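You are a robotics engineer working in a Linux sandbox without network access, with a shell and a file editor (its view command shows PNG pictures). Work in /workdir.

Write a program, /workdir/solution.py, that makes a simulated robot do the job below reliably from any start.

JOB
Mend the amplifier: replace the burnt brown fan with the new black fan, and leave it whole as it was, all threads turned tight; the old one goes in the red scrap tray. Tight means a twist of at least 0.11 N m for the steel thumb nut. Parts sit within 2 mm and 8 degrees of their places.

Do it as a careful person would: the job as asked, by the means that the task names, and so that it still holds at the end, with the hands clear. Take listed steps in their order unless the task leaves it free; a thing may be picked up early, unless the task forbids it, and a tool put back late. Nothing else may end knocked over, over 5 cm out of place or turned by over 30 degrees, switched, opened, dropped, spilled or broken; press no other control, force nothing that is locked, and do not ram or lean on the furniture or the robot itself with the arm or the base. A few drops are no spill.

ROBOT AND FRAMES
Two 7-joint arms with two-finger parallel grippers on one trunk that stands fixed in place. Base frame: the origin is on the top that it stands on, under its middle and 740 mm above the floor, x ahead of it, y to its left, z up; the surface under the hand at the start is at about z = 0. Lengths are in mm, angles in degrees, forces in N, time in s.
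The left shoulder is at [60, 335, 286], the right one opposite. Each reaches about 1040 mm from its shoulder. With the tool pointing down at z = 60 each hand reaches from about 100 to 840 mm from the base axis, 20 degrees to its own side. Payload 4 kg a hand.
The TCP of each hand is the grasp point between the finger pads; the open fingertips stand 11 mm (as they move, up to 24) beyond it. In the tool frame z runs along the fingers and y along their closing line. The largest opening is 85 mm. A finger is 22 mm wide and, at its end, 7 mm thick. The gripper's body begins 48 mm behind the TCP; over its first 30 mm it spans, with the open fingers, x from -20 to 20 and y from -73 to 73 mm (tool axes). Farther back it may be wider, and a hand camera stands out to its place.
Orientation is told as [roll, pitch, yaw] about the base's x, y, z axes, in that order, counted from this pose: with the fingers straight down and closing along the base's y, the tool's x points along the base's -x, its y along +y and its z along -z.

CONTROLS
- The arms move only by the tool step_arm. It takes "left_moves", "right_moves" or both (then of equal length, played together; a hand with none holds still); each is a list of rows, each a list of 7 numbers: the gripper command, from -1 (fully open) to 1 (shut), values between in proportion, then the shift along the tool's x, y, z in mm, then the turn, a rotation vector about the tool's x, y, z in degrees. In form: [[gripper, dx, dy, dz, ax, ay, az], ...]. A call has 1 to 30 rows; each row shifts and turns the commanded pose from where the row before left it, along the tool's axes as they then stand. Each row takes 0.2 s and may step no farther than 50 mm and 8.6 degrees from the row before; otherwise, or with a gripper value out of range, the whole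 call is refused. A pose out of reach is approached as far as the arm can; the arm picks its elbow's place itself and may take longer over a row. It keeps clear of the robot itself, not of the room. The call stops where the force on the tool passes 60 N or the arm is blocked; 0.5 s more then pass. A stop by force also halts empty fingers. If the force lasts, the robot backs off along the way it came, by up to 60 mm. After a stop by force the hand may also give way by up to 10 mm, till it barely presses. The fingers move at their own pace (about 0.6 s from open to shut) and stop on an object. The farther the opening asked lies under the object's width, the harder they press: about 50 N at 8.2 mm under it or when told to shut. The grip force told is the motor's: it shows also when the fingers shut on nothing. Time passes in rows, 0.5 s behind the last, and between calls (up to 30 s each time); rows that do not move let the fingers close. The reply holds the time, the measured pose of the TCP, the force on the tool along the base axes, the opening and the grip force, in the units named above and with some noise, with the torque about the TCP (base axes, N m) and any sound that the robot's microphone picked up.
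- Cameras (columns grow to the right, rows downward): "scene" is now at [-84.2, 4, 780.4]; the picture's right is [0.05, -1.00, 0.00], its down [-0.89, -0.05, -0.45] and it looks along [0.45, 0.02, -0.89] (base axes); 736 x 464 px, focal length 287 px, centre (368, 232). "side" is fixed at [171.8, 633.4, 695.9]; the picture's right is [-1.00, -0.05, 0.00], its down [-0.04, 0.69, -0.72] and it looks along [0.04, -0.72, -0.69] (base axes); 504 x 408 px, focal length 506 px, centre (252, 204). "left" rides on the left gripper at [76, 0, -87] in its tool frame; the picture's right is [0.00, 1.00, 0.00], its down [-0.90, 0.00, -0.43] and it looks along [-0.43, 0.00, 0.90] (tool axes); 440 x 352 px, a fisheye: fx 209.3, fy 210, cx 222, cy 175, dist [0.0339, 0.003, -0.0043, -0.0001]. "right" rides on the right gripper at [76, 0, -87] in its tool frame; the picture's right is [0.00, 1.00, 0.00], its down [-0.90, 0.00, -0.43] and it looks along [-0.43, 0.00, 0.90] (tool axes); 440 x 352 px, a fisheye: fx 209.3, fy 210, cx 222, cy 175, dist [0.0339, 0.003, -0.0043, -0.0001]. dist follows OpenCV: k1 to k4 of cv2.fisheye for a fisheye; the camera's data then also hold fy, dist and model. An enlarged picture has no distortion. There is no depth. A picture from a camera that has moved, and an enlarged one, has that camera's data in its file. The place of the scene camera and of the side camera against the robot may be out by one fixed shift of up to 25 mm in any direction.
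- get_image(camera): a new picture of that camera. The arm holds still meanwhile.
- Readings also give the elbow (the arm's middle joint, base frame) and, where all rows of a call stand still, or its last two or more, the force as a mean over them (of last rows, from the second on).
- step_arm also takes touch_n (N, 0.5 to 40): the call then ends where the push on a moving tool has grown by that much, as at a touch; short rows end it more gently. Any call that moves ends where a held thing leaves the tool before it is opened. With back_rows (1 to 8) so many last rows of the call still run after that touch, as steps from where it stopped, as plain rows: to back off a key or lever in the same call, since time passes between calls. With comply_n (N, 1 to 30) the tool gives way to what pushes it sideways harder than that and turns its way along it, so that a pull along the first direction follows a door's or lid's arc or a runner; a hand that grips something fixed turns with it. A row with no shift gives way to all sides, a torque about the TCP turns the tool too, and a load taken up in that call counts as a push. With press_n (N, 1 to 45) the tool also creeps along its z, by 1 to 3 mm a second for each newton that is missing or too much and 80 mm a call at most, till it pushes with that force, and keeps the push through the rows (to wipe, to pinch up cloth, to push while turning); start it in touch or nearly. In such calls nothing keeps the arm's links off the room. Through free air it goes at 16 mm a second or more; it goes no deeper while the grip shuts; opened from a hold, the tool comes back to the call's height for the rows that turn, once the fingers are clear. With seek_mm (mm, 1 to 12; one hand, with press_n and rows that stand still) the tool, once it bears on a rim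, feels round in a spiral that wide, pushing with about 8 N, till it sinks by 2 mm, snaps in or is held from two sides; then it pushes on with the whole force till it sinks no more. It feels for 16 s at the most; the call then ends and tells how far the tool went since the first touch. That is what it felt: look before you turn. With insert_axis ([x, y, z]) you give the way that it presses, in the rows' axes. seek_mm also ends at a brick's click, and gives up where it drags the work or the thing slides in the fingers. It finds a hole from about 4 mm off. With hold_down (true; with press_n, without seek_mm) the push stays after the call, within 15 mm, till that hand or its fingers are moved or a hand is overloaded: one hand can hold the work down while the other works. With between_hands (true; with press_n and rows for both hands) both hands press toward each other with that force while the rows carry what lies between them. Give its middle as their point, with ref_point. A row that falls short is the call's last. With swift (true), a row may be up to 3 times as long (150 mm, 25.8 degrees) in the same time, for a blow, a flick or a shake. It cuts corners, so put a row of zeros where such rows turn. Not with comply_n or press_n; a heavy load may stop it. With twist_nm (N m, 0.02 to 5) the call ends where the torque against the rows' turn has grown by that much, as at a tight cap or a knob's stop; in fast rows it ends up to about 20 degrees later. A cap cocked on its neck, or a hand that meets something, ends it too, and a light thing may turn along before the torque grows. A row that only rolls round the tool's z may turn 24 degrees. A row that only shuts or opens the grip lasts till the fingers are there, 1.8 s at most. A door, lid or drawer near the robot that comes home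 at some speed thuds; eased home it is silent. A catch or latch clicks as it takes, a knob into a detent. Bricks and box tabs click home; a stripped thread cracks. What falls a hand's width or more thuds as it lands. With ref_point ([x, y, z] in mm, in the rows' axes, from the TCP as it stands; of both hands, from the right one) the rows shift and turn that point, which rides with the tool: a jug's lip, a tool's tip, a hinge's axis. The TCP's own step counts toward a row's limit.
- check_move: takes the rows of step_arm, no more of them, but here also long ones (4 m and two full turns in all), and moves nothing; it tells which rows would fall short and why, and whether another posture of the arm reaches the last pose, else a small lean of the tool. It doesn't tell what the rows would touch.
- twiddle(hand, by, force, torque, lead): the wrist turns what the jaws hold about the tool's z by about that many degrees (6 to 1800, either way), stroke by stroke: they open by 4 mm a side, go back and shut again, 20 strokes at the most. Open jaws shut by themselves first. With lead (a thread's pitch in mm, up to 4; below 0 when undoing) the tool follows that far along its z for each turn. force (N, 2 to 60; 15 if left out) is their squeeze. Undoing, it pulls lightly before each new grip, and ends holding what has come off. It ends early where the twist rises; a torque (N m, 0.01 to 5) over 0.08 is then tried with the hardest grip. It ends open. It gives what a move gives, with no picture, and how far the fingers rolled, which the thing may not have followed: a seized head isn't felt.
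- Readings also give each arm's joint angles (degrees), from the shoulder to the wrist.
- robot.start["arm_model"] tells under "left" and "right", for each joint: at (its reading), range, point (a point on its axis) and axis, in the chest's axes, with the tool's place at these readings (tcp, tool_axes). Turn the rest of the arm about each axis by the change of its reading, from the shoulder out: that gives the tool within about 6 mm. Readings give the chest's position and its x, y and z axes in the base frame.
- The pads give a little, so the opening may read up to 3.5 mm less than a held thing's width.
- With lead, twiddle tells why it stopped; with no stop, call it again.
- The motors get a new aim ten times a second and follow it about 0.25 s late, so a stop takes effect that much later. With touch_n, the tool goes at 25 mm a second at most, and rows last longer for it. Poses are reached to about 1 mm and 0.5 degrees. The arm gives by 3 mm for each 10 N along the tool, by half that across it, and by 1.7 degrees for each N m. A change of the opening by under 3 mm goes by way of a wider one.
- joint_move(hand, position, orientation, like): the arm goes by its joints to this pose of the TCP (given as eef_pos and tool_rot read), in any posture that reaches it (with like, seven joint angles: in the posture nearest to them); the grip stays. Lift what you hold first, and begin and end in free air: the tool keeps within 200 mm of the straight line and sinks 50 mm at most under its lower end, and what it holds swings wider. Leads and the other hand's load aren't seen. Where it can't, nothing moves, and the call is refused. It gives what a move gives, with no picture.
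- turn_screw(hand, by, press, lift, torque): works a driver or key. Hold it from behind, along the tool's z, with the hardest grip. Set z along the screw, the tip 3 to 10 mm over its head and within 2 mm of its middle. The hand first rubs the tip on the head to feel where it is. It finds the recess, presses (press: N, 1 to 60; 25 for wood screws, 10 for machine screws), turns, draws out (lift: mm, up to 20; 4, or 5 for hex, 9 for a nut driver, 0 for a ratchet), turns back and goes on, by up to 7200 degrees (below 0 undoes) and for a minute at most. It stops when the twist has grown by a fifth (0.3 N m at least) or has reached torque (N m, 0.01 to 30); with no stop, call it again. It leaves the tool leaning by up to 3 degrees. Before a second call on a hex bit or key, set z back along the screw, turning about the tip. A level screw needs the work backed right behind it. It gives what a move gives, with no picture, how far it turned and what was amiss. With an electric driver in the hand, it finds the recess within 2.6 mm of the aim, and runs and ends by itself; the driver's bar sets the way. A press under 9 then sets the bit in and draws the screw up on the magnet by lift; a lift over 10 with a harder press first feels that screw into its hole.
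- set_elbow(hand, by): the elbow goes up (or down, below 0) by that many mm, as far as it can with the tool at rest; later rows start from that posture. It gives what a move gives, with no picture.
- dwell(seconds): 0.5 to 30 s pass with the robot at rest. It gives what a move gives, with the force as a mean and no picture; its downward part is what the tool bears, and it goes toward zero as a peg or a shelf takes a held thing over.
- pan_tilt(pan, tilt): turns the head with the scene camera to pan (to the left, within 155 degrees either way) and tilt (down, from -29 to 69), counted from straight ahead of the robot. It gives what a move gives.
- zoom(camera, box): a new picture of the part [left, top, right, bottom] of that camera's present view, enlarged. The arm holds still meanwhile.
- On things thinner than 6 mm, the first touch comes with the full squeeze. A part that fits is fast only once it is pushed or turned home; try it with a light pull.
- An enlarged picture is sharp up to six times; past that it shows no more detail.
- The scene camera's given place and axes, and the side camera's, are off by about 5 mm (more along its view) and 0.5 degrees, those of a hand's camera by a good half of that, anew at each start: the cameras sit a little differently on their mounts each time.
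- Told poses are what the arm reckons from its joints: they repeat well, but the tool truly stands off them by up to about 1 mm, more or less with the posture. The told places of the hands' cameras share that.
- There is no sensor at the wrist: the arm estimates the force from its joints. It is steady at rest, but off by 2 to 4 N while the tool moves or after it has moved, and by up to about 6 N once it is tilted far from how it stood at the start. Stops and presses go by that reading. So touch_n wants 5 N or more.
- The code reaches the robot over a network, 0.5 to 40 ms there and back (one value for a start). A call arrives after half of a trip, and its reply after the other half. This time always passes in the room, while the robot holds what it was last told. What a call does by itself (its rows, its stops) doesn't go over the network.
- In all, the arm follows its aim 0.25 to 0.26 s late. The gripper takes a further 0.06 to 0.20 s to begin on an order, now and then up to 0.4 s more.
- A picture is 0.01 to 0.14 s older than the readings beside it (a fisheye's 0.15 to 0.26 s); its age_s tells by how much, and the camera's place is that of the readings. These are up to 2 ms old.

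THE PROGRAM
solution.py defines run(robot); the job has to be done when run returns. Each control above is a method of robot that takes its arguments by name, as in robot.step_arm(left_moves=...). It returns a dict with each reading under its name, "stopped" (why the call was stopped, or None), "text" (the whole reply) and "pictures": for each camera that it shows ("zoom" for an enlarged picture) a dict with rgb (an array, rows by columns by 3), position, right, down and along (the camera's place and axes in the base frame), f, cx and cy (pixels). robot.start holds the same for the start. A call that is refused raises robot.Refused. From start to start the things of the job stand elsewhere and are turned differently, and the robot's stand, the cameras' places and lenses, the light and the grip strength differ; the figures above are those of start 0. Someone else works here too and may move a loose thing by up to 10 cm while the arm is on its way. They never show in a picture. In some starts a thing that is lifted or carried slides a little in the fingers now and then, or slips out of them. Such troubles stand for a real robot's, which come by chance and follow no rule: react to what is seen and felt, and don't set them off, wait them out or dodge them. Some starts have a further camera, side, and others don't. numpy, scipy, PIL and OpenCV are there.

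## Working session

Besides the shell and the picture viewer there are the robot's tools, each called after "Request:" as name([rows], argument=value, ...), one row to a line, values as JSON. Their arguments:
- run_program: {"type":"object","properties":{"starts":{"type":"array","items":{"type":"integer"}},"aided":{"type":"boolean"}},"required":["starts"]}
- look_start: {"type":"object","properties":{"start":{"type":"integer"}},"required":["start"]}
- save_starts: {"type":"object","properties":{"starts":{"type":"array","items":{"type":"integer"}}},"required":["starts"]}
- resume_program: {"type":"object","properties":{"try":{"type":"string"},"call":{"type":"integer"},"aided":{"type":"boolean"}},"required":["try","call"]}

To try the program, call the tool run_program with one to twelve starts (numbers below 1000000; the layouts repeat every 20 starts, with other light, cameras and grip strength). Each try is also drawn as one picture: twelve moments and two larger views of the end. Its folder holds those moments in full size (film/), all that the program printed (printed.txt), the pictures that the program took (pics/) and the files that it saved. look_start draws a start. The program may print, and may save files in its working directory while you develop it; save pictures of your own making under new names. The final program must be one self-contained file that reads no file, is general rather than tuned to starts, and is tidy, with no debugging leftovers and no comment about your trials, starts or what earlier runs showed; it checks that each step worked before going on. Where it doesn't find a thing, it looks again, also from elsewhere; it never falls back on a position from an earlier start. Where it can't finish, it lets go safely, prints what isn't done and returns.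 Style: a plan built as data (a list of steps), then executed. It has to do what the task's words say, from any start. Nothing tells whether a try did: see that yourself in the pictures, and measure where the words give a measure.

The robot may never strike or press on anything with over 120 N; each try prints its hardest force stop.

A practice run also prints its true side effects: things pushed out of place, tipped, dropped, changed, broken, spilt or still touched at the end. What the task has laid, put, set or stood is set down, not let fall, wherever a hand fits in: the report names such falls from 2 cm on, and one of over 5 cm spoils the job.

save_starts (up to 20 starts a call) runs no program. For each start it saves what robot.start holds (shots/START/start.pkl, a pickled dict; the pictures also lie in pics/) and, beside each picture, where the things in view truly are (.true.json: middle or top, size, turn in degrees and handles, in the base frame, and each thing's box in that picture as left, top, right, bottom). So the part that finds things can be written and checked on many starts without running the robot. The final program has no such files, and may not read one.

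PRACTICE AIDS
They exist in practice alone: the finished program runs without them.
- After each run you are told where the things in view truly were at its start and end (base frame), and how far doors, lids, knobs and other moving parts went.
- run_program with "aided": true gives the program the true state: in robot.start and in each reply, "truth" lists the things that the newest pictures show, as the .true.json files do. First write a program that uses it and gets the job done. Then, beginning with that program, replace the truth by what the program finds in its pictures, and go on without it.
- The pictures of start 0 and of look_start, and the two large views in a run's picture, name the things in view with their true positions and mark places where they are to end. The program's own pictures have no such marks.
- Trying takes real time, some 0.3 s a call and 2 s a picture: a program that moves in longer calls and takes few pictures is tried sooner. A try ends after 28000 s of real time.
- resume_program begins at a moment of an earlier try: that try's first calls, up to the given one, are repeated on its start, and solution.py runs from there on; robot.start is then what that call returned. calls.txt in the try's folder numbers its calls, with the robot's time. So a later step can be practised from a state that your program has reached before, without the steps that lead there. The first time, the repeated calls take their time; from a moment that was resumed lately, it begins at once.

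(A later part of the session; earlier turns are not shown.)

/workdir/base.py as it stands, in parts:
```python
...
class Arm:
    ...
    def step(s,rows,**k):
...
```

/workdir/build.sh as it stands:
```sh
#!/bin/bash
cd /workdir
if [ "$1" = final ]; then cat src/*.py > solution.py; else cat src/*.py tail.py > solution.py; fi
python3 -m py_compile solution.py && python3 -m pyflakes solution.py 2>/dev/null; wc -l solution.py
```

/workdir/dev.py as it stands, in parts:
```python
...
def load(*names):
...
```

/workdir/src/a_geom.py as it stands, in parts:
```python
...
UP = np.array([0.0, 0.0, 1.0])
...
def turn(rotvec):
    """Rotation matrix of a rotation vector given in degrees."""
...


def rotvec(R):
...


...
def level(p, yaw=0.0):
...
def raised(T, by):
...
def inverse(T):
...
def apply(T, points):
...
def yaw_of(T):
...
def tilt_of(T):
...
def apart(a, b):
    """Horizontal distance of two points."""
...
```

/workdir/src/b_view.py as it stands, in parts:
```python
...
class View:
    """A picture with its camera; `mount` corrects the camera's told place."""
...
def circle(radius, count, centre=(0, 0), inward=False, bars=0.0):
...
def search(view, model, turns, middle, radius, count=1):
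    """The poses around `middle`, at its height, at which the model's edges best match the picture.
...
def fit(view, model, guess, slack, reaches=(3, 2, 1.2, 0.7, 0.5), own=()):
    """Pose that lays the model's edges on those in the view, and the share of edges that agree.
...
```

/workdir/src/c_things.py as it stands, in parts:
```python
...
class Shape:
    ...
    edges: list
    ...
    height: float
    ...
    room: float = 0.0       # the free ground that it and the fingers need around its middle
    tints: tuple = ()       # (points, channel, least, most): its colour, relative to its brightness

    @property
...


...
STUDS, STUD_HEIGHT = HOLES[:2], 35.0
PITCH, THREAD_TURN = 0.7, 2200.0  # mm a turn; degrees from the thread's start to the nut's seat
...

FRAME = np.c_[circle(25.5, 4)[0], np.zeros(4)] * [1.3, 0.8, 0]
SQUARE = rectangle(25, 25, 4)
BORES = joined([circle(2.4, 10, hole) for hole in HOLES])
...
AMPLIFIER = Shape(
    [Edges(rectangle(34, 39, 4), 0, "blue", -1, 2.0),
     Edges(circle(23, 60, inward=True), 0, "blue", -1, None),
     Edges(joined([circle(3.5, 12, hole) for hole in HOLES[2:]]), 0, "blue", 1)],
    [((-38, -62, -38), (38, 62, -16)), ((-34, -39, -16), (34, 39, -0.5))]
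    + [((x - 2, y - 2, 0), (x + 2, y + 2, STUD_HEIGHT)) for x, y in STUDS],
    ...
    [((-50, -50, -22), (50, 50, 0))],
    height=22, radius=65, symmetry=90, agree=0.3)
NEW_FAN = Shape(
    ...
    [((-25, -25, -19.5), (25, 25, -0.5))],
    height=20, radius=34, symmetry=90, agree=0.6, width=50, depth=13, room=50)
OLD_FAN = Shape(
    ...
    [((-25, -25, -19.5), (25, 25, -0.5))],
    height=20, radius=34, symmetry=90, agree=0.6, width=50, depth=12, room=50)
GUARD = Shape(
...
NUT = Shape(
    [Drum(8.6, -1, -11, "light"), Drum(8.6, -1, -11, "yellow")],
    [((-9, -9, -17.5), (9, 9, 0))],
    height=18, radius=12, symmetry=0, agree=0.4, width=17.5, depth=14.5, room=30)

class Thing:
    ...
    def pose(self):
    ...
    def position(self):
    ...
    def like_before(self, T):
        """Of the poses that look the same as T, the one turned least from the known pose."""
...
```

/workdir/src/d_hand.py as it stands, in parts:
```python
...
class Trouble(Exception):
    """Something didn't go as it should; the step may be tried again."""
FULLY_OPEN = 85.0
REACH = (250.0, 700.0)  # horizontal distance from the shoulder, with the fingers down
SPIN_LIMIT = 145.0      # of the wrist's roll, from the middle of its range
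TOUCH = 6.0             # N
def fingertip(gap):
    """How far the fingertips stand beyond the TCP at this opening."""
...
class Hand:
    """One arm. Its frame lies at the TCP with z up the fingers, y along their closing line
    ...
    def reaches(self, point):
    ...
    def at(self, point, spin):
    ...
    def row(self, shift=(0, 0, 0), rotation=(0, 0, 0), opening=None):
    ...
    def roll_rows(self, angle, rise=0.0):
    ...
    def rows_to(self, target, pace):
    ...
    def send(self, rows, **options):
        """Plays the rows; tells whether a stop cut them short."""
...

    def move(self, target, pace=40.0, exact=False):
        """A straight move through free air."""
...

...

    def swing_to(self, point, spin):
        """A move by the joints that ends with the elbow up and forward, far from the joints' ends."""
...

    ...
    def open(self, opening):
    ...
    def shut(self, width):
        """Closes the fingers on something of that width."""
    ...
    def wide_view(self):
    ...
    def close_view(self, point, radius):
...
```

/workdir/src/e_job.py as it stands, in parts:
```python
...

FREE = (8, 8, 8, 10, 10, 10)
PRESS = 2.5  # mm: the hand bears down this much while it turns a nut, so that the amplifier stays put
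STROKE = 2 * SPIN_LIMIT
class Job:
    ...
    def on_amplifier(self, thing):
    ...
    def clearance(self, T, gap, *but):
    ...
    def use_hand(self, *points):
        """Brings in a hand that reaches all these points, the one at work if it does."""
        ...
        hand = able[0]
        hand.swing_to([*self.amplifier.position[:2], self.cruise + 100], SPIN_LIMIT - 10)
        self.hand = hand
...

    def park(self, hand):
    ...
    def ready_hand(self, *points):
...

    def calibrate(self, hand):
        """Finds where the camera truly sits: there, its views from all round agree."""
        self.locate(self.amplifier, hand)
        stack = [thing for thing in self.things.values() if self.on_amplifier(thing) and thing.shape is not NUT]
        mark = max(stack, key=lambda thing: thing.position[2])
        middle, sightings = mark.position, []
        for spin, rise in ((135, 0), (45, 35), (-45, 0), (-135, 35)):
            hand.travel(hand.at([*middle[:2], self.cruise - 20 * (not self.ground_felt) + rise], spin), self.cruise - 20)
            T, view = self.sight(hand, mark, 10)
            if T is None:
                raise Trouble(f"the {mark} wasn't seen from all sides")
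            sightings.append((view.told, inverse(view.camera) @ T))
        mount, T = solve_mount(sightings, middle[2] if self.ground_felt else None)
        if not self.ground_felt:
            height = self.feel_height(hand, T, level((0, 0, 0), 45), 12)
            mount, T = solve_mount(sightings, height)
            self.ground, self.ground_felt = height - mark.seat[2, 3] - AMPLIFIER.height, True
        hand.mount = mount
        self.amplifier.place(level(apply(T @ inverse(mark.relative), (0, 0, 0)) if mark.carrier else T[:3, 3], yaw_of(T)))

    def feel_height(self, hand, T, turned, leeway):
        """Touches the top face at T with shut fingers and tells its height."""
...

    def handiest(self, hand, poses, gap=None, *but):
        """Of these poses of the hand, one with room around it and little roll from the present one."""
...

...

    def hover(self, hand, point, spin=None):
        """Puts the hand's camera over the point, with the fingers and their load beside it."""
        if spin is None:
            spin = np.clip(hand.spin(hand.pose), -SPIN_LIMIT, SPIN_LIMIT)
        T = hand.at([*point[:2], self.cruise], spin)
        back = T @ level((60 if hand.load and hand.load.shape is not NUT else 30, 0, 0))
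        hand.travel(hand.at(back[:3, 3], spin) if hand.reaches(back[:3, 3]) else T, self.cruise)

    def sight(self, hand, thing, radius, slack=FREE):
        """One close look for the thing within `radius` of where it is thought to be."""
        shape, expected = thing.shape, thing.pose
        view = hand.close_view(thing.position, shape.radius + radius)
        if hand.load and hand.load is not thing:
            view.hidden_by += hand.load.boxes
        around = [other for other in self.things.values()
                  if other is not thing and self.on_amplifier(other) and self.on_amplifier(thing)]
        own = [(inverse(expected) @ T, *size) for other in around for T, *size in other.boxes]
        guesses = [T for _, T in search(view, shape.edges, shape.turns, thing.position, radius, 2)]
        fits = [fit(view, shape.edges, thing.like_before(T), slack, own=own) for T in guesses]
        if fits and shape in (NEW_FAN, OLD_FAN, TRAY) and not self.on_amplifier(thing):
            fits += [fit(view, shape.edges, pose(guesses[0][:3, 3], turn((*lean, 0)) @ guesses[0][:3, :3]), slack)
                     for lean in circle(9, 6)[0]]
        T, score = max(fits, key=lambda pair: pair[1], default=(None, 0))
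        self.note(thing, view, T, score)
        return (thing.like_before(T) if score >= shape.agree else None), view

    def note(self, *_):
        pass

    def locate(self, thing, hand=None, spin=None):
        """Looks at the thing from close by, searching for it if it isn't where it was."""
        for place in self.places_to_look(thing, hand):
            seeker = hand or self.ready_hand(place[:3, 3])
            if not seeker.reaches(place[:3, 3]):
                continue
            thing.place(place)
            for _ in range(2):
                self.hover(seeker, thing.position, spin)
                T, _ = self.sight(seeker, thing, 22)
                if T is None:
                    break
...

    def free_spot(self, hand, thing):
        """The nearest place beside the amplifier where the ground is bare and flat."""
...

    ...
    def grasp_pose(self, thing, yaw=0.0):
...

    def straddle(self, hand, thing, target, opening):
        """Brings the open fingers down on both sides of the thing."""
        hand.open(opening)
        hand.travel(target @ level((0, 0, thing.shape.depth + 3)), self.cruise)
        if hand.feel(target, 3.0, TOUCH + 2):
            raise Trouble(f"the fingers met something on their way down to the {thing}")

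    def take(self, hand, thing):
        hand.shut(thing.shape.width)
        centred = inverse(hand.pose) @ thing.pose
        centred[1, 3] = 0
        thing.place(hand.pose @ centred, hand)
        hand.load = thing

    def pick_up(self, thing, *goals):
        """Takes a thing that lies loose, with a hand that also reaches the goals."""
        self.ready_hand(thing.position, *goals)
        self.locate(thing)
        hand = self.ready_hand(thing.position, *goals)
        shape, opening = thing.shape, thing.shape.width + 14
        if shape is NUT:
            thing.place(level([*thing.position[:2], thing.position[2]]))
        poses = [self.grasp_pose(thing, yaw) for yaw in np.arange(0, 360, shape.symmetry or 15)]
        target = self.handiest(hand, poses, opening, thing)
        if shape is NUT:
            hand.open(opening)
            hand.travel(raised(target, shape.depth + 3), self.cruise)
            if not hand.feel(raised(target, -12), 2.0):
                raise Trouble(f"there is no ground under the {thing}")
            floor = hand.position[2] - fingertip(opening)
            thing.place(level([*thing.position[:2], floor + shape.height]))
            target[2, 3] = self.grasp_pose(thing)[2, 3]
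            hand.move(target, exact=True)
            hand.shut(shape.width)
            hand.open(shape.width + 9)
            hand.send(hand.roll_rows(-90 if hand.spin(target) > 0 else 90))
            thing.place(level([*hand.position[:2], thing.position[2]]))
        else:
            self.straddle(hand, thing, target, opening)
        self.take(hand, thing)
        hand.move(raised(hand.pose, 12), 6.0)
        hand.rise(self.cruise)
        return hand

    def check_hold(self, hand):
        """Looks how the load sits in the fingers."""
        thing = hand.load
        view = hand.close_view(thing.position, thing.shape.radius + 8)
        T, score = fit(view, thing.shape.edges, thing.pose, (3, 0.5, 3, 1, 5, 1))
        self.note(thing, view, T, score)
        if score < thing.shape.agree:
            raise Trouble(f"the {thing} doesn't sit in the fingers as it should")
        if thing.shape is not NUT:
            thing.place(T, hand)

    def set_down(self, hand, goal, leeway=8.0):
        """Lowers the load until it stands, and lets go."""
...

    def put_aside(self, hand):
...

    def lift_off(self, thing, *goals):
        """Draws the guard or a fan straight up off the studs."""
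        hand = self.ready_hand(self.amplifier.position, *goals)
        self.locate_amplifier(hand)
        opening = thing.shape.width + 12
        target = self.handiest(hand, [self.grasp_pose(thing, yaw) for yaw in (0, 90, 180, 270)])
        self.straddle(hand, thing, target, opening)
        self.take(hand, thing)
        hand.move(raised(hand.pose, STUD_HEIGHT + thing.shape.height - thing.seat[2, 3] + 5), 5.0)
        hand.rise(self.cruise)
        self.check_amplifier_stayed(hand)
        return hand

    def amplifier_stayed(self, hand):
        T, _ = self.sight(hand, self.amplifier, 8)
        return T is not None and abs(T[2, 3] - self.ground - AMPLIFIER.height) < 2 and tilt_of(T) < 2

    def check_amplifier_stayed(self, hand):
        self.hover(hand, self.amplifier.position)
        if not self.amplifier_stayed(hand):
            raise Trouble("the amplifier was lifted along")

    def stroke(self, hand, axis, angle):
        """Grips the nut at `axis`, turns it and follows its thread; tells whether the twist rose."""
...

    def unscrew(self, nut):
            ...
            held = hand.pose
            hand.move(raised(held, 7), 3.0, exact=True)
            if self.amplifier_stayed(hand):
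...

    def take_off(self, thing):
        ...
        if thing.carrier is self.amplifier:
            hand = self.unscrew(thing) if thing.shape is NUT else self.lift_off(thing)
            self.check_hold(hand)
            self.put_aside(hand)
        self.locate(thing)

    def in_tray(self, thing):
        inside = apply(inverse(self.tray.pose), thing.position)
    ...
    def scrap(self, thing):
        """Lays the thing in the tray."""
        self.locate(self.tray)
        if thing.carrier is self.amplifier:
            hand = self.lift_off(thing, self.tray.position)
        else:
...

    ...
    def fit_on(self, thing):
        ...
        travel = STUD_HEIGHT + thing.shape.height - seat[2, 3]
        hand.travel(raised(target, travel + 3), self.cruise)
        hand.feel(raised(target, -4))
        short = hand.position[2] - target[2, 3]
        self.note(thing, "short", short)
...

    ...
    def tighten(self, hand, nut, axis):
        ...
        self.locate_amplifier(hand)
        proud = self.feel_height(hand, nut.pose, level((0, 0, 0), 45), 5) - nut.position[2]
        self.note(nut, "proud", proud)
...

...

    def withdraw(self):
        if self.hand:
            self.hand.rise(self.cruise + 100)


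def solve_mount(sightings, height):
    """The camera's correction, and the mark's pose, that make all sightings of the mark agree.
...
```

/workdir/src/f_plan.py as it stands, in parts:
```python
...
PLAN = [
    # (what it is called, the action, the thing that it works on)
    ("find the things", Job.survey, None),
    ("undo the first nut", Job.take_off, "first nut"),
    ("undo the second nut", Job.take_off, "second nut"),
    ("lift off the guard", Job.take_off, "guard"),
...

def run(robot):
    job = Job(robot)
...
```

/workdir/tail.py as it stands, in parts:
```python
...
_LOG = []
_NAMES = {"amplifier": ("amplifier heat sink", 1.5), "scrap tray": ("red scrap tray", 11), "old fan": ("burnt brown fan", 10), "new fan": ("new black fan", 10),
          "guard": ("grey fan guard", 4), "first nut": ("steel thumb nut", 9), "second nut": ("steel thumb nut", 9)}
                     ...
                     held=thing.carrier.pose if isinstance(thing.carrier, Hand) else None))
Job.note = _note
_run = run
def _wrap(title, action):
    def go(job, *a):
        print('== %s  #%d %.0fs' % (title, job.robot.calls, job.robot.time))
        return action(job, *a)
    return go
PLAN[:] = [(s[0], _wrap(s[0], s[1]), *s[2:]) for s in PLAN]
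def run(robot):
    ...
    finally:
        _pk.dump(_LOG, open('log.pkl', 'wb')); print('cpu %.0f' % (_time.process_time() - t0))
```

View /workdir/runs/014_start2/film.png

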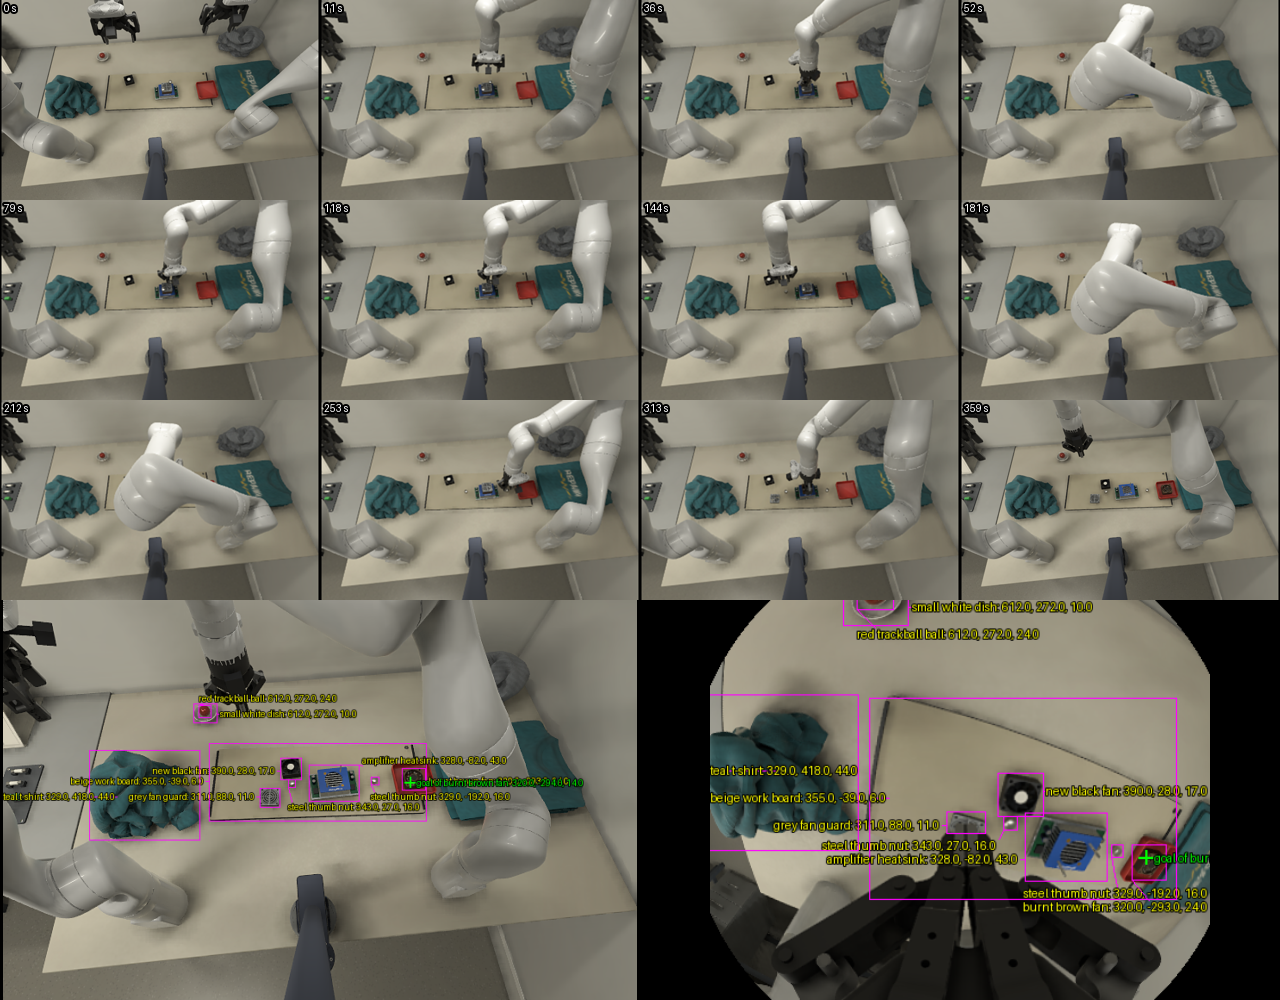

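```bash
cd /workdir; python3 - <<'E'
def sub(path, pairs):
    s=open(path).read()
    for a,b in pairs:
        assert s.count(a)==1,(path,s.count(a),a)
        s=s.replace(a,b)
    open(path,'w').write(s)
open('sub.py','w').write('''def sub(path, pairs):
    s=open(path).read()
    for a,b in pairs:
        assert s.count(a)==1,(path,s.count(a),a)
        s=s.replace(a,b)
    open(path,'w').write(s)
def between(path,a,b,new):
    s=open(path).read(); i=s.index(a); j=s.index(b,i) if b else len(s)
    open(path,'w').write(s[:i]+new+s[j:])
''')
from sub import *
sub('src/d_hand.py',[("SPIN_LIMIT = 145.0      # of the wrist's roll, from the middle of its range","SPIN_LIMIT = 130.0      # of the wrist's roll from the middle of its range; farther, the elbow swings out")])
between('src/d_hand.py','    def move(self','    def swing_to','''    def move(self, target, pace=40.0):
        """A straight move through free air."""
        if self.send(self.rows_to(target, pace) + [self.row()]):
            raise Trouble(f"the {self.side} hand was stopped on its way")
        if np.linalg.norm(self.position - target[:3, 3]) > 8:
            raise Trouble(f"the {self.side} hand didn't get where it should")

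    def settle(self, target):
        """Takes out what a move has left of the way."""
        for _ in range(3):
            miss = inverse(self.pose) @ target
            if np.hypot(*apply(miss, -20 * UP)[:2]) < 0.25 and np.linalg.norm(rotvec(miss[:3, :3])) < 0.35:
                break
            self.move(target)

    def feel(self, target, pace=2.0, force=TOUCH):
        """A slow straight move; tells whether it ended at a touch."""
        return self.send(self.rows_to(target, pace), touch_n=force)

    def rise(self, height, pace=30.0):
        if self.position[2] < height - 3:
            self.move(raised(self.pose, height - self.position[2]), pace)

    def travel(self, target, height):
        """Up to that height, across, and down to the target: the last of the way down by feel."""
        self.rise(height)
        across = raised(target, max(0.0, height - target[2, 3]))
        roll = self.spin(across) - self.spin(self.pose)
        if abs(roll) > 50:
            self.send(self.roll_rows(roll))
        self.move(across, 30.0 if self.load else 45.0)
        drop = across[2, 3] - target[2, 3]
        if drop > 50:
            self.move(raised(target, 35), 20.0)
        if drop > 1 and self.feel(target, 5.0, TOUCH + 4):
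            raise Trouble(f"the {self.side} hand met something on its way down")

''')
between('src/e_job.py','    def calibrate(self','    def feel_height','''    def calibrate(self, hand):
        """Finds where the camera truly sits: there, its views from all round agree."""
        self.locate(self.amplifier, hand)
        stack = [thing for thing in self.things.values() if self.on_amplifier(thing) and thing.shape is not NUT]
        mark = max(stack, key=lambda thing: thing.position[2])
        middle, low, sightings = mark.position, self.amplifier.position[2] + 85, []
        for spin, rise in ((130, 0), (45, 35), (-45, 0), (-130, 35)):
            hand.travel(hand.at([*middle[:2], low + rise], spin), low)
            T, view = self.sight(hand, mark, 10)
            if T is None:
                raise Trouble(f"the {mark} wasn't seen from all sides")
            sightings.append((view.told, inverse(view.camera) @ T))
        above = mark.position[2] - self.amplifier.position[2] + AMPLIFIER.height
        if not self.ground_felt:
            self.ground = self.feel_height(hand, solve_mount(sightings, None)[1], 10) - above
            self.ground_felt = True
        hand.mount, T = solve_mount(sightings, self.ground + above)
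        self.amplifier.place(level([*T[:2, 3], self.ground + AMPLIFIER.height], yaw_of(self.amplifier.pose)))

''')
between('src/e_job.py','    def feel_height','    def handiest','''    def feel_height(self, hand, T, leeway):
        """Touches the top face at T with shut fingers, held clear of the nuts, and tells its height."""
        hand.open(0)
        yaw = yaw_of(self.amplifier.pose)
        target = self.handiest(hand, [level(T[:3, 3] + fingertip(0) * UP, yaw + way) for way in (-45, 135)])
        hand.travel(raised(target, leeway), self.cruise)
        touched = hand.feel(raised(target, -leeway), 1.5)
        height = hand.position[2] - fingertip(0)
        hand.rise(self.cruise)
        if not touched:
            raise Trouble("the fingers felt nothing where they should")
        return height

''')
between('src/e_job.py','    def hover(self','    def free_spot','''    def hover(self, hand, point, spin=None):
        """Puts the hand's camera over the point, with the fingers and their load beside it."""
        if not hand.load and hand.opening < 60:
            hand.rise(self.cruise)
            hand.opening = FULLY_OPEN
        if spin is None:
            spin = np.clip(hand.spin(hand.pose), -SPIN_LIMIT, SPIN_LIMIT)
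        T = hand.at([*point[:2], self.cruise], spin)
        back = apply(T, (50 if hand.load and hand.load.shape is not NUT else 30, 0, 0))
        hand.travel(hand.at(back, spin) if hand.reaches(back) else T, self.cruise)

    def sight(self, hand, thing, radius):
        """One close look for the thing within `radius` of where it is thought to be."""
        shape, expected = thing.shape, thing.pose
        view = hand.close_view(thing.position, shape.radius + radius)
        if hand.load:
            view.hidden_by += hand.load.boxes
        around = [other for other in self.things.values()
                  if other is not thing and self.on_amplifier(other) and self.on_amplifier(thing)]
        own = [(inverse(expected) @ T, *size) for other in around for T, *size in other.boxes]
        guesses = [thing.like_before(T) for _, T in search(view, shape.edges, shape.turns, thing.position, radius, 2)]
        if shape.leans:
            guesses += [pose(T[:3, 3], turn((*lean, 0)) @ T[:3, :3]) for T in guesses[:1] for lean in circle(9, 6)[0]]
        fits = [fit(view, shape.edges, T, shape.slack, own=own) for T in guesses]
        T, score = max(fits, key=lambda pair: pair[1], default=(None, 0))
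        self.note(thing, view, T, score)
        return (thing.like_before(T) if score >= shape.agree else None), view

    def note(self, *_):
        pass

    def locate(self, thing, hand=None, spin=None):
        """Looks at the thing from close by, searching for it if it isn't where it was."""
        for place in self.places_to_look(thing, hand):
            seeker = hand or self.ready_hand(place[:3, 3])
            if not seeker.reaches(place[:3, 3]):
                continue
            thing.place(place)
            for _ in range(2):
                self.hover(seeker, thing.position, spin)
                T, _ = self.sight(seeker, thing, 22)
                if T is None:
                    break
                near = apart(T[:3, 3], thing.position) < 12
                thing.place(T)
                if near:
                    return
        raise Trouble(f"the {thing} wasn't found")

    def places_to_look(self, thing, hand):
        """Where the thing was, then where wide pictures from there and from all around suggest it."""
        shape, last = thing.shape, thing.pose
        if last[2, 3] < self.ground + 60:
            yield last
        height = self.ground + shape.height
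        others = [other for other in self.things.values() if other is not thing and other.shape.width]
        for offset in [(0, 0), *circle(150, 6)[0]]:
            point = np.array([*(last[:2, 3] + offset), height])
            seeker = hand or self.hand
            if not seeker.reaches(point):
                continue
            self.hover(seeker, point)
            for merit, T in search(seeker.wide_view(), shape.edges, shape.turns, point, 150, 3):
                taken = thing is not self.amplifier and any(apart(T[:3, 3], other.position) < 15 for other in others)
                if merit > 0.2 and not taken:
                    yield T
        thing.place(last)

    def survey(self):
        """Finds the amplifier, the new fan and the tray roughly with the head camera, then the amplifier exactly."""
        wanted = (self.amplifier, self.new_fan, self.tray)
        for pan in (None, 0, 25, -25):
            if pan is not None:
                for hand in self.hands:
                    self.park(hand)
                self.robot.pan_tilt(pan=pan, tilt=60)
            view = View(self.robot.get_image(camera="scene")["pictures"]["scene"])
            for thing in wanted:
                shape = thing.shape
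                for merit, T in search(view, shape.edges, shape.turns, (380, 0, self.ground + shape.height + 5), 450):
                    if merit > 0.5:
                        thing.place(T)
            if all(thing.relative is not None for thing in wanted):
                break
        else:
            raise Trouble("not seen: " + ", ".join(str(thing) for thing in wanted if thing.relative is None))
        for thing in (self.old_fan, self.guard, *self.nuts):
            thing.carrier, thing.relative = self.amplifier, thing.seat
        rough = self.amplifier.position
        hand = self.use_hand(rough)
        for _, T in search(hand.wide_view(), AMPLIFIER.edges, AMPLIFIER.turns, rough, 140):
            self.amplifier.place(T)
        self.ready_hand(rough)
        shift = self.amplifier.position - rough
        for thing in (self.new_fan, self.tray) * bool(np.linalg.norm(shift) < 45):
            thing.place(level(shift) @ thing.pose)

    def locate_amplifier(self, hand, spin=None):
        self.locate(self.amplifier, hand, spin)
        T = self.amplifier.pose
        self.amplifier.place(level(T[:3, 3], yaw_of(T)))

''')
between('src/e_job.py','    def straddle(self','    def take(self','''    def straddle(self, hand, thing, target, opening):
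        """Brings the open fingers down on both sides of the thing, after a last look at it."""
        hand.opening = opening
        over = level((0, 0, thing.shape.depth + 4))
        hand.travel(target @ over, self.cruise)
        mark = self.amplifier if self.on_amplifier(thing) else thing
        T, _ = self.sight(hand, mark, 8)
        if T is None or apart(T[:3, 3], mark.position) > 2.5:
            raise Trouble(f"the {mark} is no longer where it was")
        hand.settle(target @ over)
        if hand.feel(target, 3.0, TOUCH + 2):
            raise Trouble(f"the fingers met something on their way down to the {thing}")

''')
between('src/e_job.py','    def pick_up(self','    def set_down','''    def pick_up(self, thing, *goals):
        """Takes a thing that lies loose, with a hand that also reaches the goals."""
        if self.hand and self.hand.load is thing:
            return self.hand
        self.locate(thing)
        hand = self.ready_hand(thing.position, *goals)
        shape = thing.shape
        poses = [self.grasp_pose(thing, yaw) for yaw in np.arange(0, 360, shape.symmetry or 15)]
        for opening in (shape.width + 14, shape.width + 7):
            target = self.handiest(hand, poses, opening, thing)
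            if self.clearance(target, opening, thing) > 2:
                break
        self.straddle(hand, thing, target, opening)
        if shape is NUT:
            self.centre(hand, thing, opening)
        self.take(hand, thing)
        hand.move(hand.pose @ level((0, 0, 12)), 6.0)
        hand.rise(self.cruise)
        return hand

    def centre(self, hand, nut, opening):
        """Feels for the ground, then pinches the nut crosswise: that puts it on the hand's axis."""
        if not hand.feel(raised(hand.pose, -14)):
            raise Trouble(f"there is no ground under the {nut}")
        nut.place(level([*hand.position[:2], hand.position[2] - fingertip(opening) + NUT.height]))
        hand.move(level(self.grasp_pose(nut)[:3, 3], yaw_of(hand.pose)))
        hand.shut(NUT.width)
        hand.open(NUT.width + 9)
        hand.send(hand.roll_rows(-90 if hand.spin(hand.pose) > 0 else 90))
        nut.place(level([*hand.position[:2], nut.position[2]]))

    def check_hold(self, hand):
        """Looks how the load sits in the fingers; tells how far it has slid and tipped."""
        thing = hand.load
        before = thing.pose
        view = hand.close_view(thing.position, thing.shape.radius + 10)
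        guesses = [before] + [before @ pose((0, 0, -down), turn(hand.pose[:3, 1] @ before[:3, :3] * tip))
                              for down in (0, 3, 6) for tip in (-20, -10, 0, 10, 20) if down or tip]
        best, most = None, 0.0
        for guess in guesses:
            T, score = fit(view, thing.shape.edges, guess, (3, 3, 3, 4, 4, 4))
            if score > most + 0.03:
                best, most = T, score
            if most > thing.shape.agree + 0.2:
                break
        self.note(thing, view, best, most)
        if most < thing.shape.agree:
            return np.inf, np.inf
        thing.place(best, hand)
        return apart(before[:3, 3], thing.position), tilt_of(thing.relative)

    def insist_on_hold(self, hand, slide, tip):
        """Sets the load down, to be taken anew, if it sits too far off in the fingers."""
        thing = hand.load
        slid, tipped = self.check_hold(hand)
        if slid > slide or tipped > tip:
            self.put_aside(hand)
            raise Trouble(f"the {thing} had shifted in the fingers")

''')
between('src/e_job.py','    def lift_off(self','    def stroke(self','''    def lift_off(self, thing, *goals):
        """Draws the guard or a fan straight up off the studs."""
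        hand = self.ready_hand(self.amplifier.position, *goals)
        self.locate_amplifier(hand)
        target = self.handiest(hand, [self.grasp_pose(thing, yaw) for yaw in (0, 90, 180, 270)])
        self.straddle(hand, thing, target, thing.shape.width + 12)
        seat = thing.relative
        self.take(hand, thing)
        hand.move(raised(hand.pose, STUD_HEIGHT + thing.shape.height - seat[2, 3] + 5), 5.0)
        if not self.amplifier_stayed(hand):
            hand.feel(target)
            hand.open(thing.shape.width + 12)
            thing.carrier, thing.relative = self.amplifier, seat
            raise Trouble(f"the amplifier came up with the {thing}")
        hand.rise(self.cruise)
        return hand

    def amplifier_stayed(self, hand):
        T, _ = self.sight(hand, self.amplifier, 8)
        return T is not None and abs(T[2, 3] - self.ground - AMPLIFIER.height) < 3 and tilt_of(T) < 4

''')
sub('src/e_job.py',[
("hand.move(raised(held, 7), 3.0, exact=True)","hand.move(raised(held, 8), 3.0)"),
("""            hand = self.unscrew(thing) if thing.shape is NUT else self.lift_off(thing)
            self.check_hold(hand)
            self.put_aside(hand)
""","""            (self.unscrew if thing.shape is NUT else self.lift_off)(thing)
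        if self.hand.load is thing:
            self.put_aside(self.hand)
"""),
("""        thing = hand.load
        goal = self.free_spot(hand, thing)
        self.set_down(hand, goal)
""","""        self.check_hold(hand)
        self.set_down(hand, self.free_spot(hand, hand.load))
"""),
("""        self.locate(self.tray)
        if thing.carrier is self.amplifier:
""","""        if not self.hand.load:
            self.locate(self.tray)
        if thing.carrier is self.amplifier:
"""),
("""        self.check_hold(hand)
        target = self.amplifier.pose @ seat""","""        self.insist_on_hold(hand, 10, 10)
        target = self.amplifier.pose @ seat"""),
("""        hand.travel(raised(target, travel + 3), self.cruise)
""","""        hand.travel(raised(target, travel + 3), self.cruise)
        hand.settle(raised(target, travel + 3))
"""),
("""        self.check_hold(hand)
        seat = self.amplifier.pose @ nut.seat
        start = apply(seat, (0, 0, PITCH * THREAD_TURN / 360 - nut.relative[2, 3]))
        hand.travel(hand.at(start + 6 * UP, SPIN_LIMIT), self.cruise)
""","""        held = nut.relative
        self.insist_on_hold(hand, 1.0, 5)
        nut.relative = held
        seat = self.amplifier.pose @ nut.seat
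        start = apply(seat, (0, 0, PITCH * THREAD_TURN / 360 - nut.relative[2, 3]))
        hand.travel(hand.at(start + 6 * UP, SPIN_LIMIT), self.cruise)
        hand.settle(hand.at(start + 6 * UP, SPIN_LIMIT))
"""),
("self.feel_height(hand, nut.pose, level((0, 0, 0), 45), 5)","self.feel_height(hand, nut.pose, 5)"),
("FREE = (8, 8, 8, 10, 10, 10)\n",""),
("""    def withdraw(self):
        if self.hand:
            self.hand.rise(self.cruise + 100)
""","""    # -- getting clear

    def back_off(self):
        \"\"\"Takes the hand straight up; it lets go of anything but its load.\"\"\"
        hand = self.hand
        if hand and hand.position[2] < self.cruise - 3:
            if not hand.load:
                hand.open(max(hand.gap + 8, hand.opening))
            hand.rise(self.cruise, 8.0)

    def withdraw(self):
        self.back_off()
        if self.hand and self.hand.load:
            self.put_aside(self.hand)
        if self.hand:
            self.hand.rise(self.cruise + 120)
"""),
("""        hand.swing_to([*self.amplifier.position[:2], self.cruise + 100], SPIN_LIMIT - 10)""","""        hand.swing_to([*self.amplifier.position[:2], self.cruise + 70], SPIN_LIMIT)"""),
])
sub('src/c_things.py',[
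("""    tints: tuple = ()       # (points, channel, least, most): its colour, relative to its brightness
""","""    slack: tuple = (8, 8, 8, 10, 10, 10)  # how freely a picture may shift (mm) and turn (degrees) it
    leans: bool = False     # whether it may lie aslant
"""),
("FRAME = np.c_[circle(25.5, 4)[0], np.zeros(4)] * [1.3, 0.8, 0]\n",""),
("symmetry=90, agree=0.3)","symmetry=90, agree=0.5, leans=True)"),
("width=50, depth=13, room=50)","width=50, depth=13, room=50, leans=True)"),
("width=50, depth=12, room=50)","width=50, depth=12, room=50, leans=True)"),
("width=17.5, depth=14.5, room=30)","width=17.5, depth=14.5, room=30,\n    slack=(4, 4, 0.3, 0.3, 0.3, 0.1))"),
])
between('src/f_plan.py','def run(robot)',None,'''TRIES = 6


def attempt(action, *arguments):
    """Runs an action; tells what went wrong, if anything."""
    try:
        action(*arguments)
    except Trouble as trouble:
        return str(trouble)
    return None


def run(robot):
    job = Job(robot)
    for number, (title, action, name) in enumerate(PLAN):
        for _ in range(TRIES):
            trouble = attempt(action, job, *([job.things[name]] if name else []))
            if trouble is None:
                break
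            print(f"Trying to {title}: {trouble}.")
            attempt(job.back_off)
        else:
            print("Not done: " + "; ".join(step[0] for step in PLAN[number:]) + ".")
            break
    else:
        print("The amplifier is mended.")
    trouble = attempt(job.withdraw)
    if trouble:
        print(f"Getting clear: {trouble}.")
''')
sub('tail.py',[('"amplifier heat sink", 1.5','"amplifier heat sink", 2'),
("Job.note = _note\n","""Job.note = _note
_settle = Hand.settle
def _s(h, target):
    c = h.robot.calls; m0 = inverse(h.pose) @ target; _settle(h, target); m = inverse(h.pose) @ target
    print('     settle %d: %s %s -> %s %s j %s' % (h.robot.calls - c, m0[:3, 3], rotvec(m0[:3, :3]), m[:3, 3], rotvec(m[:3, :3]), h.reading[h.side + '_joint angles']))
Hand.settle = _s
"""),
("print('cpu %.0f' % (_time.process_time() - t0))","print('cpu %.0f' % (_time.process_time() - t0)); print('.' * 1500)")])
E
./build.sh
```

```text
1280 solution.py
```

Request:
run_program(starts=[2,0,9], aided=true)

```text
start 2: the program ran to its end; ended at 790 s after 519 calls; force stops 0; side effects: none; picture: runs/015_start2/film.png
truly, at the start (base frame, mm): new black fan middle [426.0, 116.0, 17.0], turned -167.0 degrees; grey fan guard middle [329.0, -80.0, 69.0], turned -90.0 degrees; steel thumb nut middle [309.0, -60.0, 82.0], turned -90.0 degrees; steel thumb nut middle [349.0, -100.0, 82.0], turned -90.0 degrees; burnt brown fan middle [329.0, -80.0, 55.0], turned -90.0 degrees; red scrap tray top [319.0, -295.0, 14.0], turned -90.0 degrees; red scrap tray middle [319.0, -294.0, 21.0], turned -90.0 degrees; amplifier heat sink middle [329.0, -80.0, 43.0], turned -90.0 degrees; beige work board middle [355.0, -39.0, 6.0], turned -94.0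 degrees; folded teal t-shirt middle [330.0, -553.0, 29.0], turned -179.0 degrees
truly, at the end (base frame, mm): new black fan middle [333.0, -81.0, 55.0], turned 175.0 degrees; grey fan guard middle [333.0, -81.0, 69.0], turned -95.0 degrees; steel thumb nut middle [331.0, 25.0, 16.0], turned -94.0 degrees; steel thumb nut middle [351.0, -102.0, 82.0], turned 7.0 degrees; burnt brown fan middle [320.0, -295.0, 24.0], turned 180.0 degrees; red scrap tray top [319.0, -294.0, 14.0], turned -90.0 degrees; amplifier heat sink middle [333.0, -81.0, 43.0], turned -95.0 degrees; beige work board middle [355.0, -38.0, 6.0], turned -94.0 degrees; teal t-shirt middle [329.0, 418.0, 44.0], its own corners (two of the hem, then the upper outer ends) [[235.0, 410.0, 3.0], [339.0, 436.0, 2.0], [248.0, 292.0, 12.0], [260.0, 477.0, 1.0]], the middle of its top edge [438.0, 386.0, 4.0], 12% lying open; red scrap tray middle [319.0, -293.0, 21.0], turned -90.0 degrees; red trackball ball middle [612.0, 272.0, 24.0], turned 14.0 degrees; small white dish middle [612.0, 272.0, 10.0], turned 14.0 degrees
econd nut score 0.47 at [337.28  24.18  24.33] yaw 154.4 tilt 0.0 ERR [ 2.28  0.18 -0.67] yaw 40.4 (true tilt 0)
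  #493 759s second nut score 0.51 at [336.94  23.02  24.33] yaw 154.4 tilt 0.0 ERR [ 1.94 -0.98 -0.67] yaw 40.4 (true tilt 0)
     settle 3: [0.34 0.61 0.24] [ 0.1   0.3  -0.11] -> [-0.56  0.18  0.33] [ 0.1  -0.3   0.19] j [36.8, 41.1, -22.2, 104.3, 22.9, 38.9, 37.2]
  #508 778s amplifier score 1.00 at [334.21 -80.37  44.82] yaw -5.4 tilt 0.3 ERR [ 1.22  0.63 -0.18] yaw -0.4 (true tilt 0)
  #509 778s second nut HELD score 0.68 at [365.26 -84.74 119.05] yaw 149.9 tilt 1.8 inhand [  1.86  -0.24 -10.74] [0.18 1.57] ERR [ 0.99 -0.63  0.06] yaw -26.1 (true tilt 1)
  #510 778s second nut HELD score 0.69 at [365.51 -84.78 118.65] yaw 149.9 tilt 2.1 inhand [  2.12  -0.24 -11.14] [0.37 1.79] ERR [ 1.22 -0.63 -0.34] yaw -26.1 (true tilt 1)
Trying to screw the second nut tight: the second nut had shifted in the fingers.
Not done: screw the second nut tight; look the work over.
cpu 14
............................................................................................................................................................................................................................................................................................................................................................................................................................................................................................................................................................................................................................................................................................................................................................................................................................................................................................................................................................................................................................................................................................................................................................................................................................................................................................................................................................................................................................................................................................................................................................

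start 0: the program ran to its end; ended at 60 s after 79 calls; force stops 0; side effects: none; picture: runs/015_start0/film.png
truly, at the start (base frame, mm): new black fan middle [204.0, 251.0, 16.0], turned 114.0 degrees; grey fan guard middle [329.0, 20.0, 69.0], turned -90.0 degrees; steel thumb nut middle [309.0, 40.0, 82.0], turned -90.0 degrees; steel thumb nut middle [349.0, 0.0, 82.0], turned -90.0 degrees; burnt brown fan middle [329.0, 20.0, 55.0], turned -90.0 degrees; red scrap tray top [319.0, -195.0, 14.0], turned -90.0 degrees; red scrap tray middle [319.0, -194.0, 21.0], turned -90.0 degrees; amplifier heat sink middle [329.0, 20.0, 43.0], turned -90.0 degrees; beige work board middle [346.0, 70.0, 6.0], turned -82.0 degrees; red trackball ball middle [602.0, 366.0, 24.0], turned -6.0 degrees; small white dish middle [602.0, 366.0, 10.0], turned -6.0 degrees; folded teal t-shirt middle [330.0, -453.0, 29.0], turned -179.0 degrees
truly, at the end (base frame, mm): new black fan middle [204.0, 251.0, 16.0], turned 114.0 degrees; grey fan guard middle [329.0, 20.0, 69.0], turned -90.0 degrees; steel thumb nut middle [309.0, 40.0, 82.0], turned -90.0 degrees; steel thumb nut middle [349.0, 0.0, 82.0], turned -90.0 degrees; burnt brown fan middle [329.0, 20.0, 55.0], turned -90.0 degrees; red scrap tray top [319.0, -195.0, 14.0], turned -90.0 degrees; amplifier heat sink middle [329.0, 20.0, 43.0], turned -90.0 degrees; beige work board middle [346.0, 70.0, 6.0], turned -82.0 degrees; teal t-shirt middle [329.0, 518.0, 44.0], its own corners (two of the hem, then the upper outer ends) [[235.0, 510.0, 3.0], [339.0, 536.0, 2.0], [248.0, 392.0, 12.0], [260.0, 577.0, 1.0]], the middle of its top edge [438.0, 486.0, 4.0], 12% lying open; red scrap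 tray middle [319.0, -194.0, 21.0], turned -90.0 degrees; red trackball ball middle [602.0, 366.0, 24.0], turned -6.0 degrees; small white dish middle [602.0, 366.0, 10.0], turned -6.0 degrees
7s amplifier score 0.61 at [334.26  11.29  36.77] yaw 89.9 tilt 0.3 ERR [ 5.25 -8.71 -8.23] yaw -0.1 (true tilt 0)
  #64 48s guard score 0.27 at [333.07  20.28  64.61] yaw 97.3 tilt 1.5 ERR [ 3.99  0.34 -8.39] yaw 7.3 (true tilt 0)
Trying to find the things: the guard wasn't seen from all sides.
== find the things  #66 50s
  #70 53s amplifier score 0.48 at [334.18  12.41  43.39] yaw -90.0 tilt 0.2 ERR [ 5.18 -7.59 -1.61] yaw 0.0 (true tilt 0)
  #74 55s amplifier score 0.62 at [333.68  10.97  34.36] yaw 89.9 tilt 1.3 ERR [  4.67  -9.07 -10.64] yaw -0.1 (true tilt 0)
  #76 56s guard score 0.30 at [335.26  20.71  61.57] yaw 92.3 tilt 2.0 ERR [  6.4    0.73 -11.43] yaw 2.3 (true tilt 0)
Trying to find the things: the guard wasn't seen from all sides.
Not done: find the things; undo the first nut; undo the second nut; lift off the guard; lay the old fan in the scrap tray; fit the new fan; put the guard back; screw the first nut tight; screw the second nut tight; look the work over.
cpu 15
........................................................................................................................................................................................................................................................................................................................................................................................................................................................................................................................................................................................................................................................................................................................................................................................................................................................................................................................................................................................................................................................................................................................................................................................................................................................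....................................................................................................................................................................................................................................................................................................

start 9: the program ran to its end; ended at 93 s after 78 calls; force stops 0; side effects: none; picture: runs/015_start9/film.png
truly, at the start (base frame, mm): new black fan middle [222.0, 6.0, 16.0], turned -169.0 degrees; grey fan guard middle [329.0, -80.0, 69.0], turned -90.0 degrees; steel thumb nut middle [309.0, -60.0, 82.0], turned -90.0 degrees; steel thumb nut middle [349.0, -100.0, 82.0], turned -90.0 degrees; burnt brown fan middle [329.0, -80.0, 55.0], turned -90.0 degrees; red scrap tray top [319.0, -295.0, 15.0], turned -90.0 degrees; red scrap tray middle [319.0, -295.0, 22.0], turned -90.0 degrees; folded teal t-shirt middle [330.0, -553.0, 29.0], turned -179.0 degrees; folded teal t-shirt middle [334.0, -559.0, 9.0], turned 179.0 degrees; grey t-shirt middle [614.0, -548.0, 54.0], its own corners (two of the hem, then the upper outer ends) [[697.0, -587.0, 2.0], [673.0, -569.0, 2.0], [703.0, -500.0, 26.0], [692.0, -507.0, 1.0]], the middle of its top edge [584.0, -538.0, 88.0], 10% lying open; beige work board middle [336.0, -18.0, 6.0], turned -90.0 degrees; amplifier heat sink middle [329.0, -80.0, 43.0], turned -90.0 degrees; red trackball ball middle [532.0, 277.0, 24.0], turned -14.0 degrees; small white dish middle [532.0, 277.0, 10.0], turned -14.0 degrees
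truly, at the end (base frame, mm): new black fan middle [222.0, 6.0, 16.0], turned -169.0 degrees; grey fan guard middle [329.0, -80.0, 69.0], turned -90.0 degrees; steel thumb nut middle [309.0, -60.0, 82.0], turned -90.0 degrees; steel thumb nut middle [349.0, -100.0, 82.0], turned -90.0 degrees; burnt brown fan middle [329.0, -80.0, 55.0], turned -90.0 degrees; red scrap tray top [319.0, -295.0, 15.0], turned -90.0 degrees; teal t-shirt middle [329.0, 418.0, 44.0], its own corners (two of the hem, then the upper outer ends) [[235.0, 410.0, 3.0], [339.0, 436.0, 2.0], [248.0, 292.0, 12.0], [260.0, 477.0, 1.0]], the middle of its top edge [438.0, 386.0, 4.0], 12% lying open; folded teal t-shirt middle [330.0, -553.0, 29.0], turned -179.0 degrees; folded teal t-shirt middle [334.0, -559.0, 9.0], turned 179.0 degrees; red scrap tray middle [319.0, -295.0, 22.0], turned -90.0 degrees; grey t-shirt middle [614.0, -548.0, 54.0], its own corners (two of the hem, then the upper outer ends) [[697.0, -587.0, 2.0], [673.0, -569.0, 2.0], [703.0, -500.0, 26.0], [692.0, -507.0, 1.0]], the middle of its top edge [584.0, -538.0, 88.0], 10% lying open; red trackball ball middle [532.0, 277.0, 24.0], turned -14.0 degrees; small white dish middle [532.0, 277.0, 10.0], turned -14.0 degrees
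== find the things  #0 0s
Trying to find the things: not seen: amplifier.
== find the things  #13 20s
Trying to find the things: not seen: amplifier.
== find the things  #26 35s
Trying to find the things: not seen: amplifier.
== find the things  #39 50s
Trying to find the things: not seen: amplifier.
== find the things  #52 64s
Trying to find the things: not seen: amplifier.
== find the things  #65 79s
Trying to find the things: not seen: amplifier.
Not done: find the things; undo the first nut; undo the second nut; lift off the guard; lay the old fan in the scrap tray; fit the new fan; put the guard back; screw the first nut tight; screw the second nut tight; look the work over.
cpu 38
............................................................................................................................................................................................................................................................................................................................................................................................................................................................................................................................................................................................................................................................................................................................................................................................................................................................................................................................................................................................................................................................................................................................................................................................................................................................................................................................................................................................................................................................................................................................................................
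```

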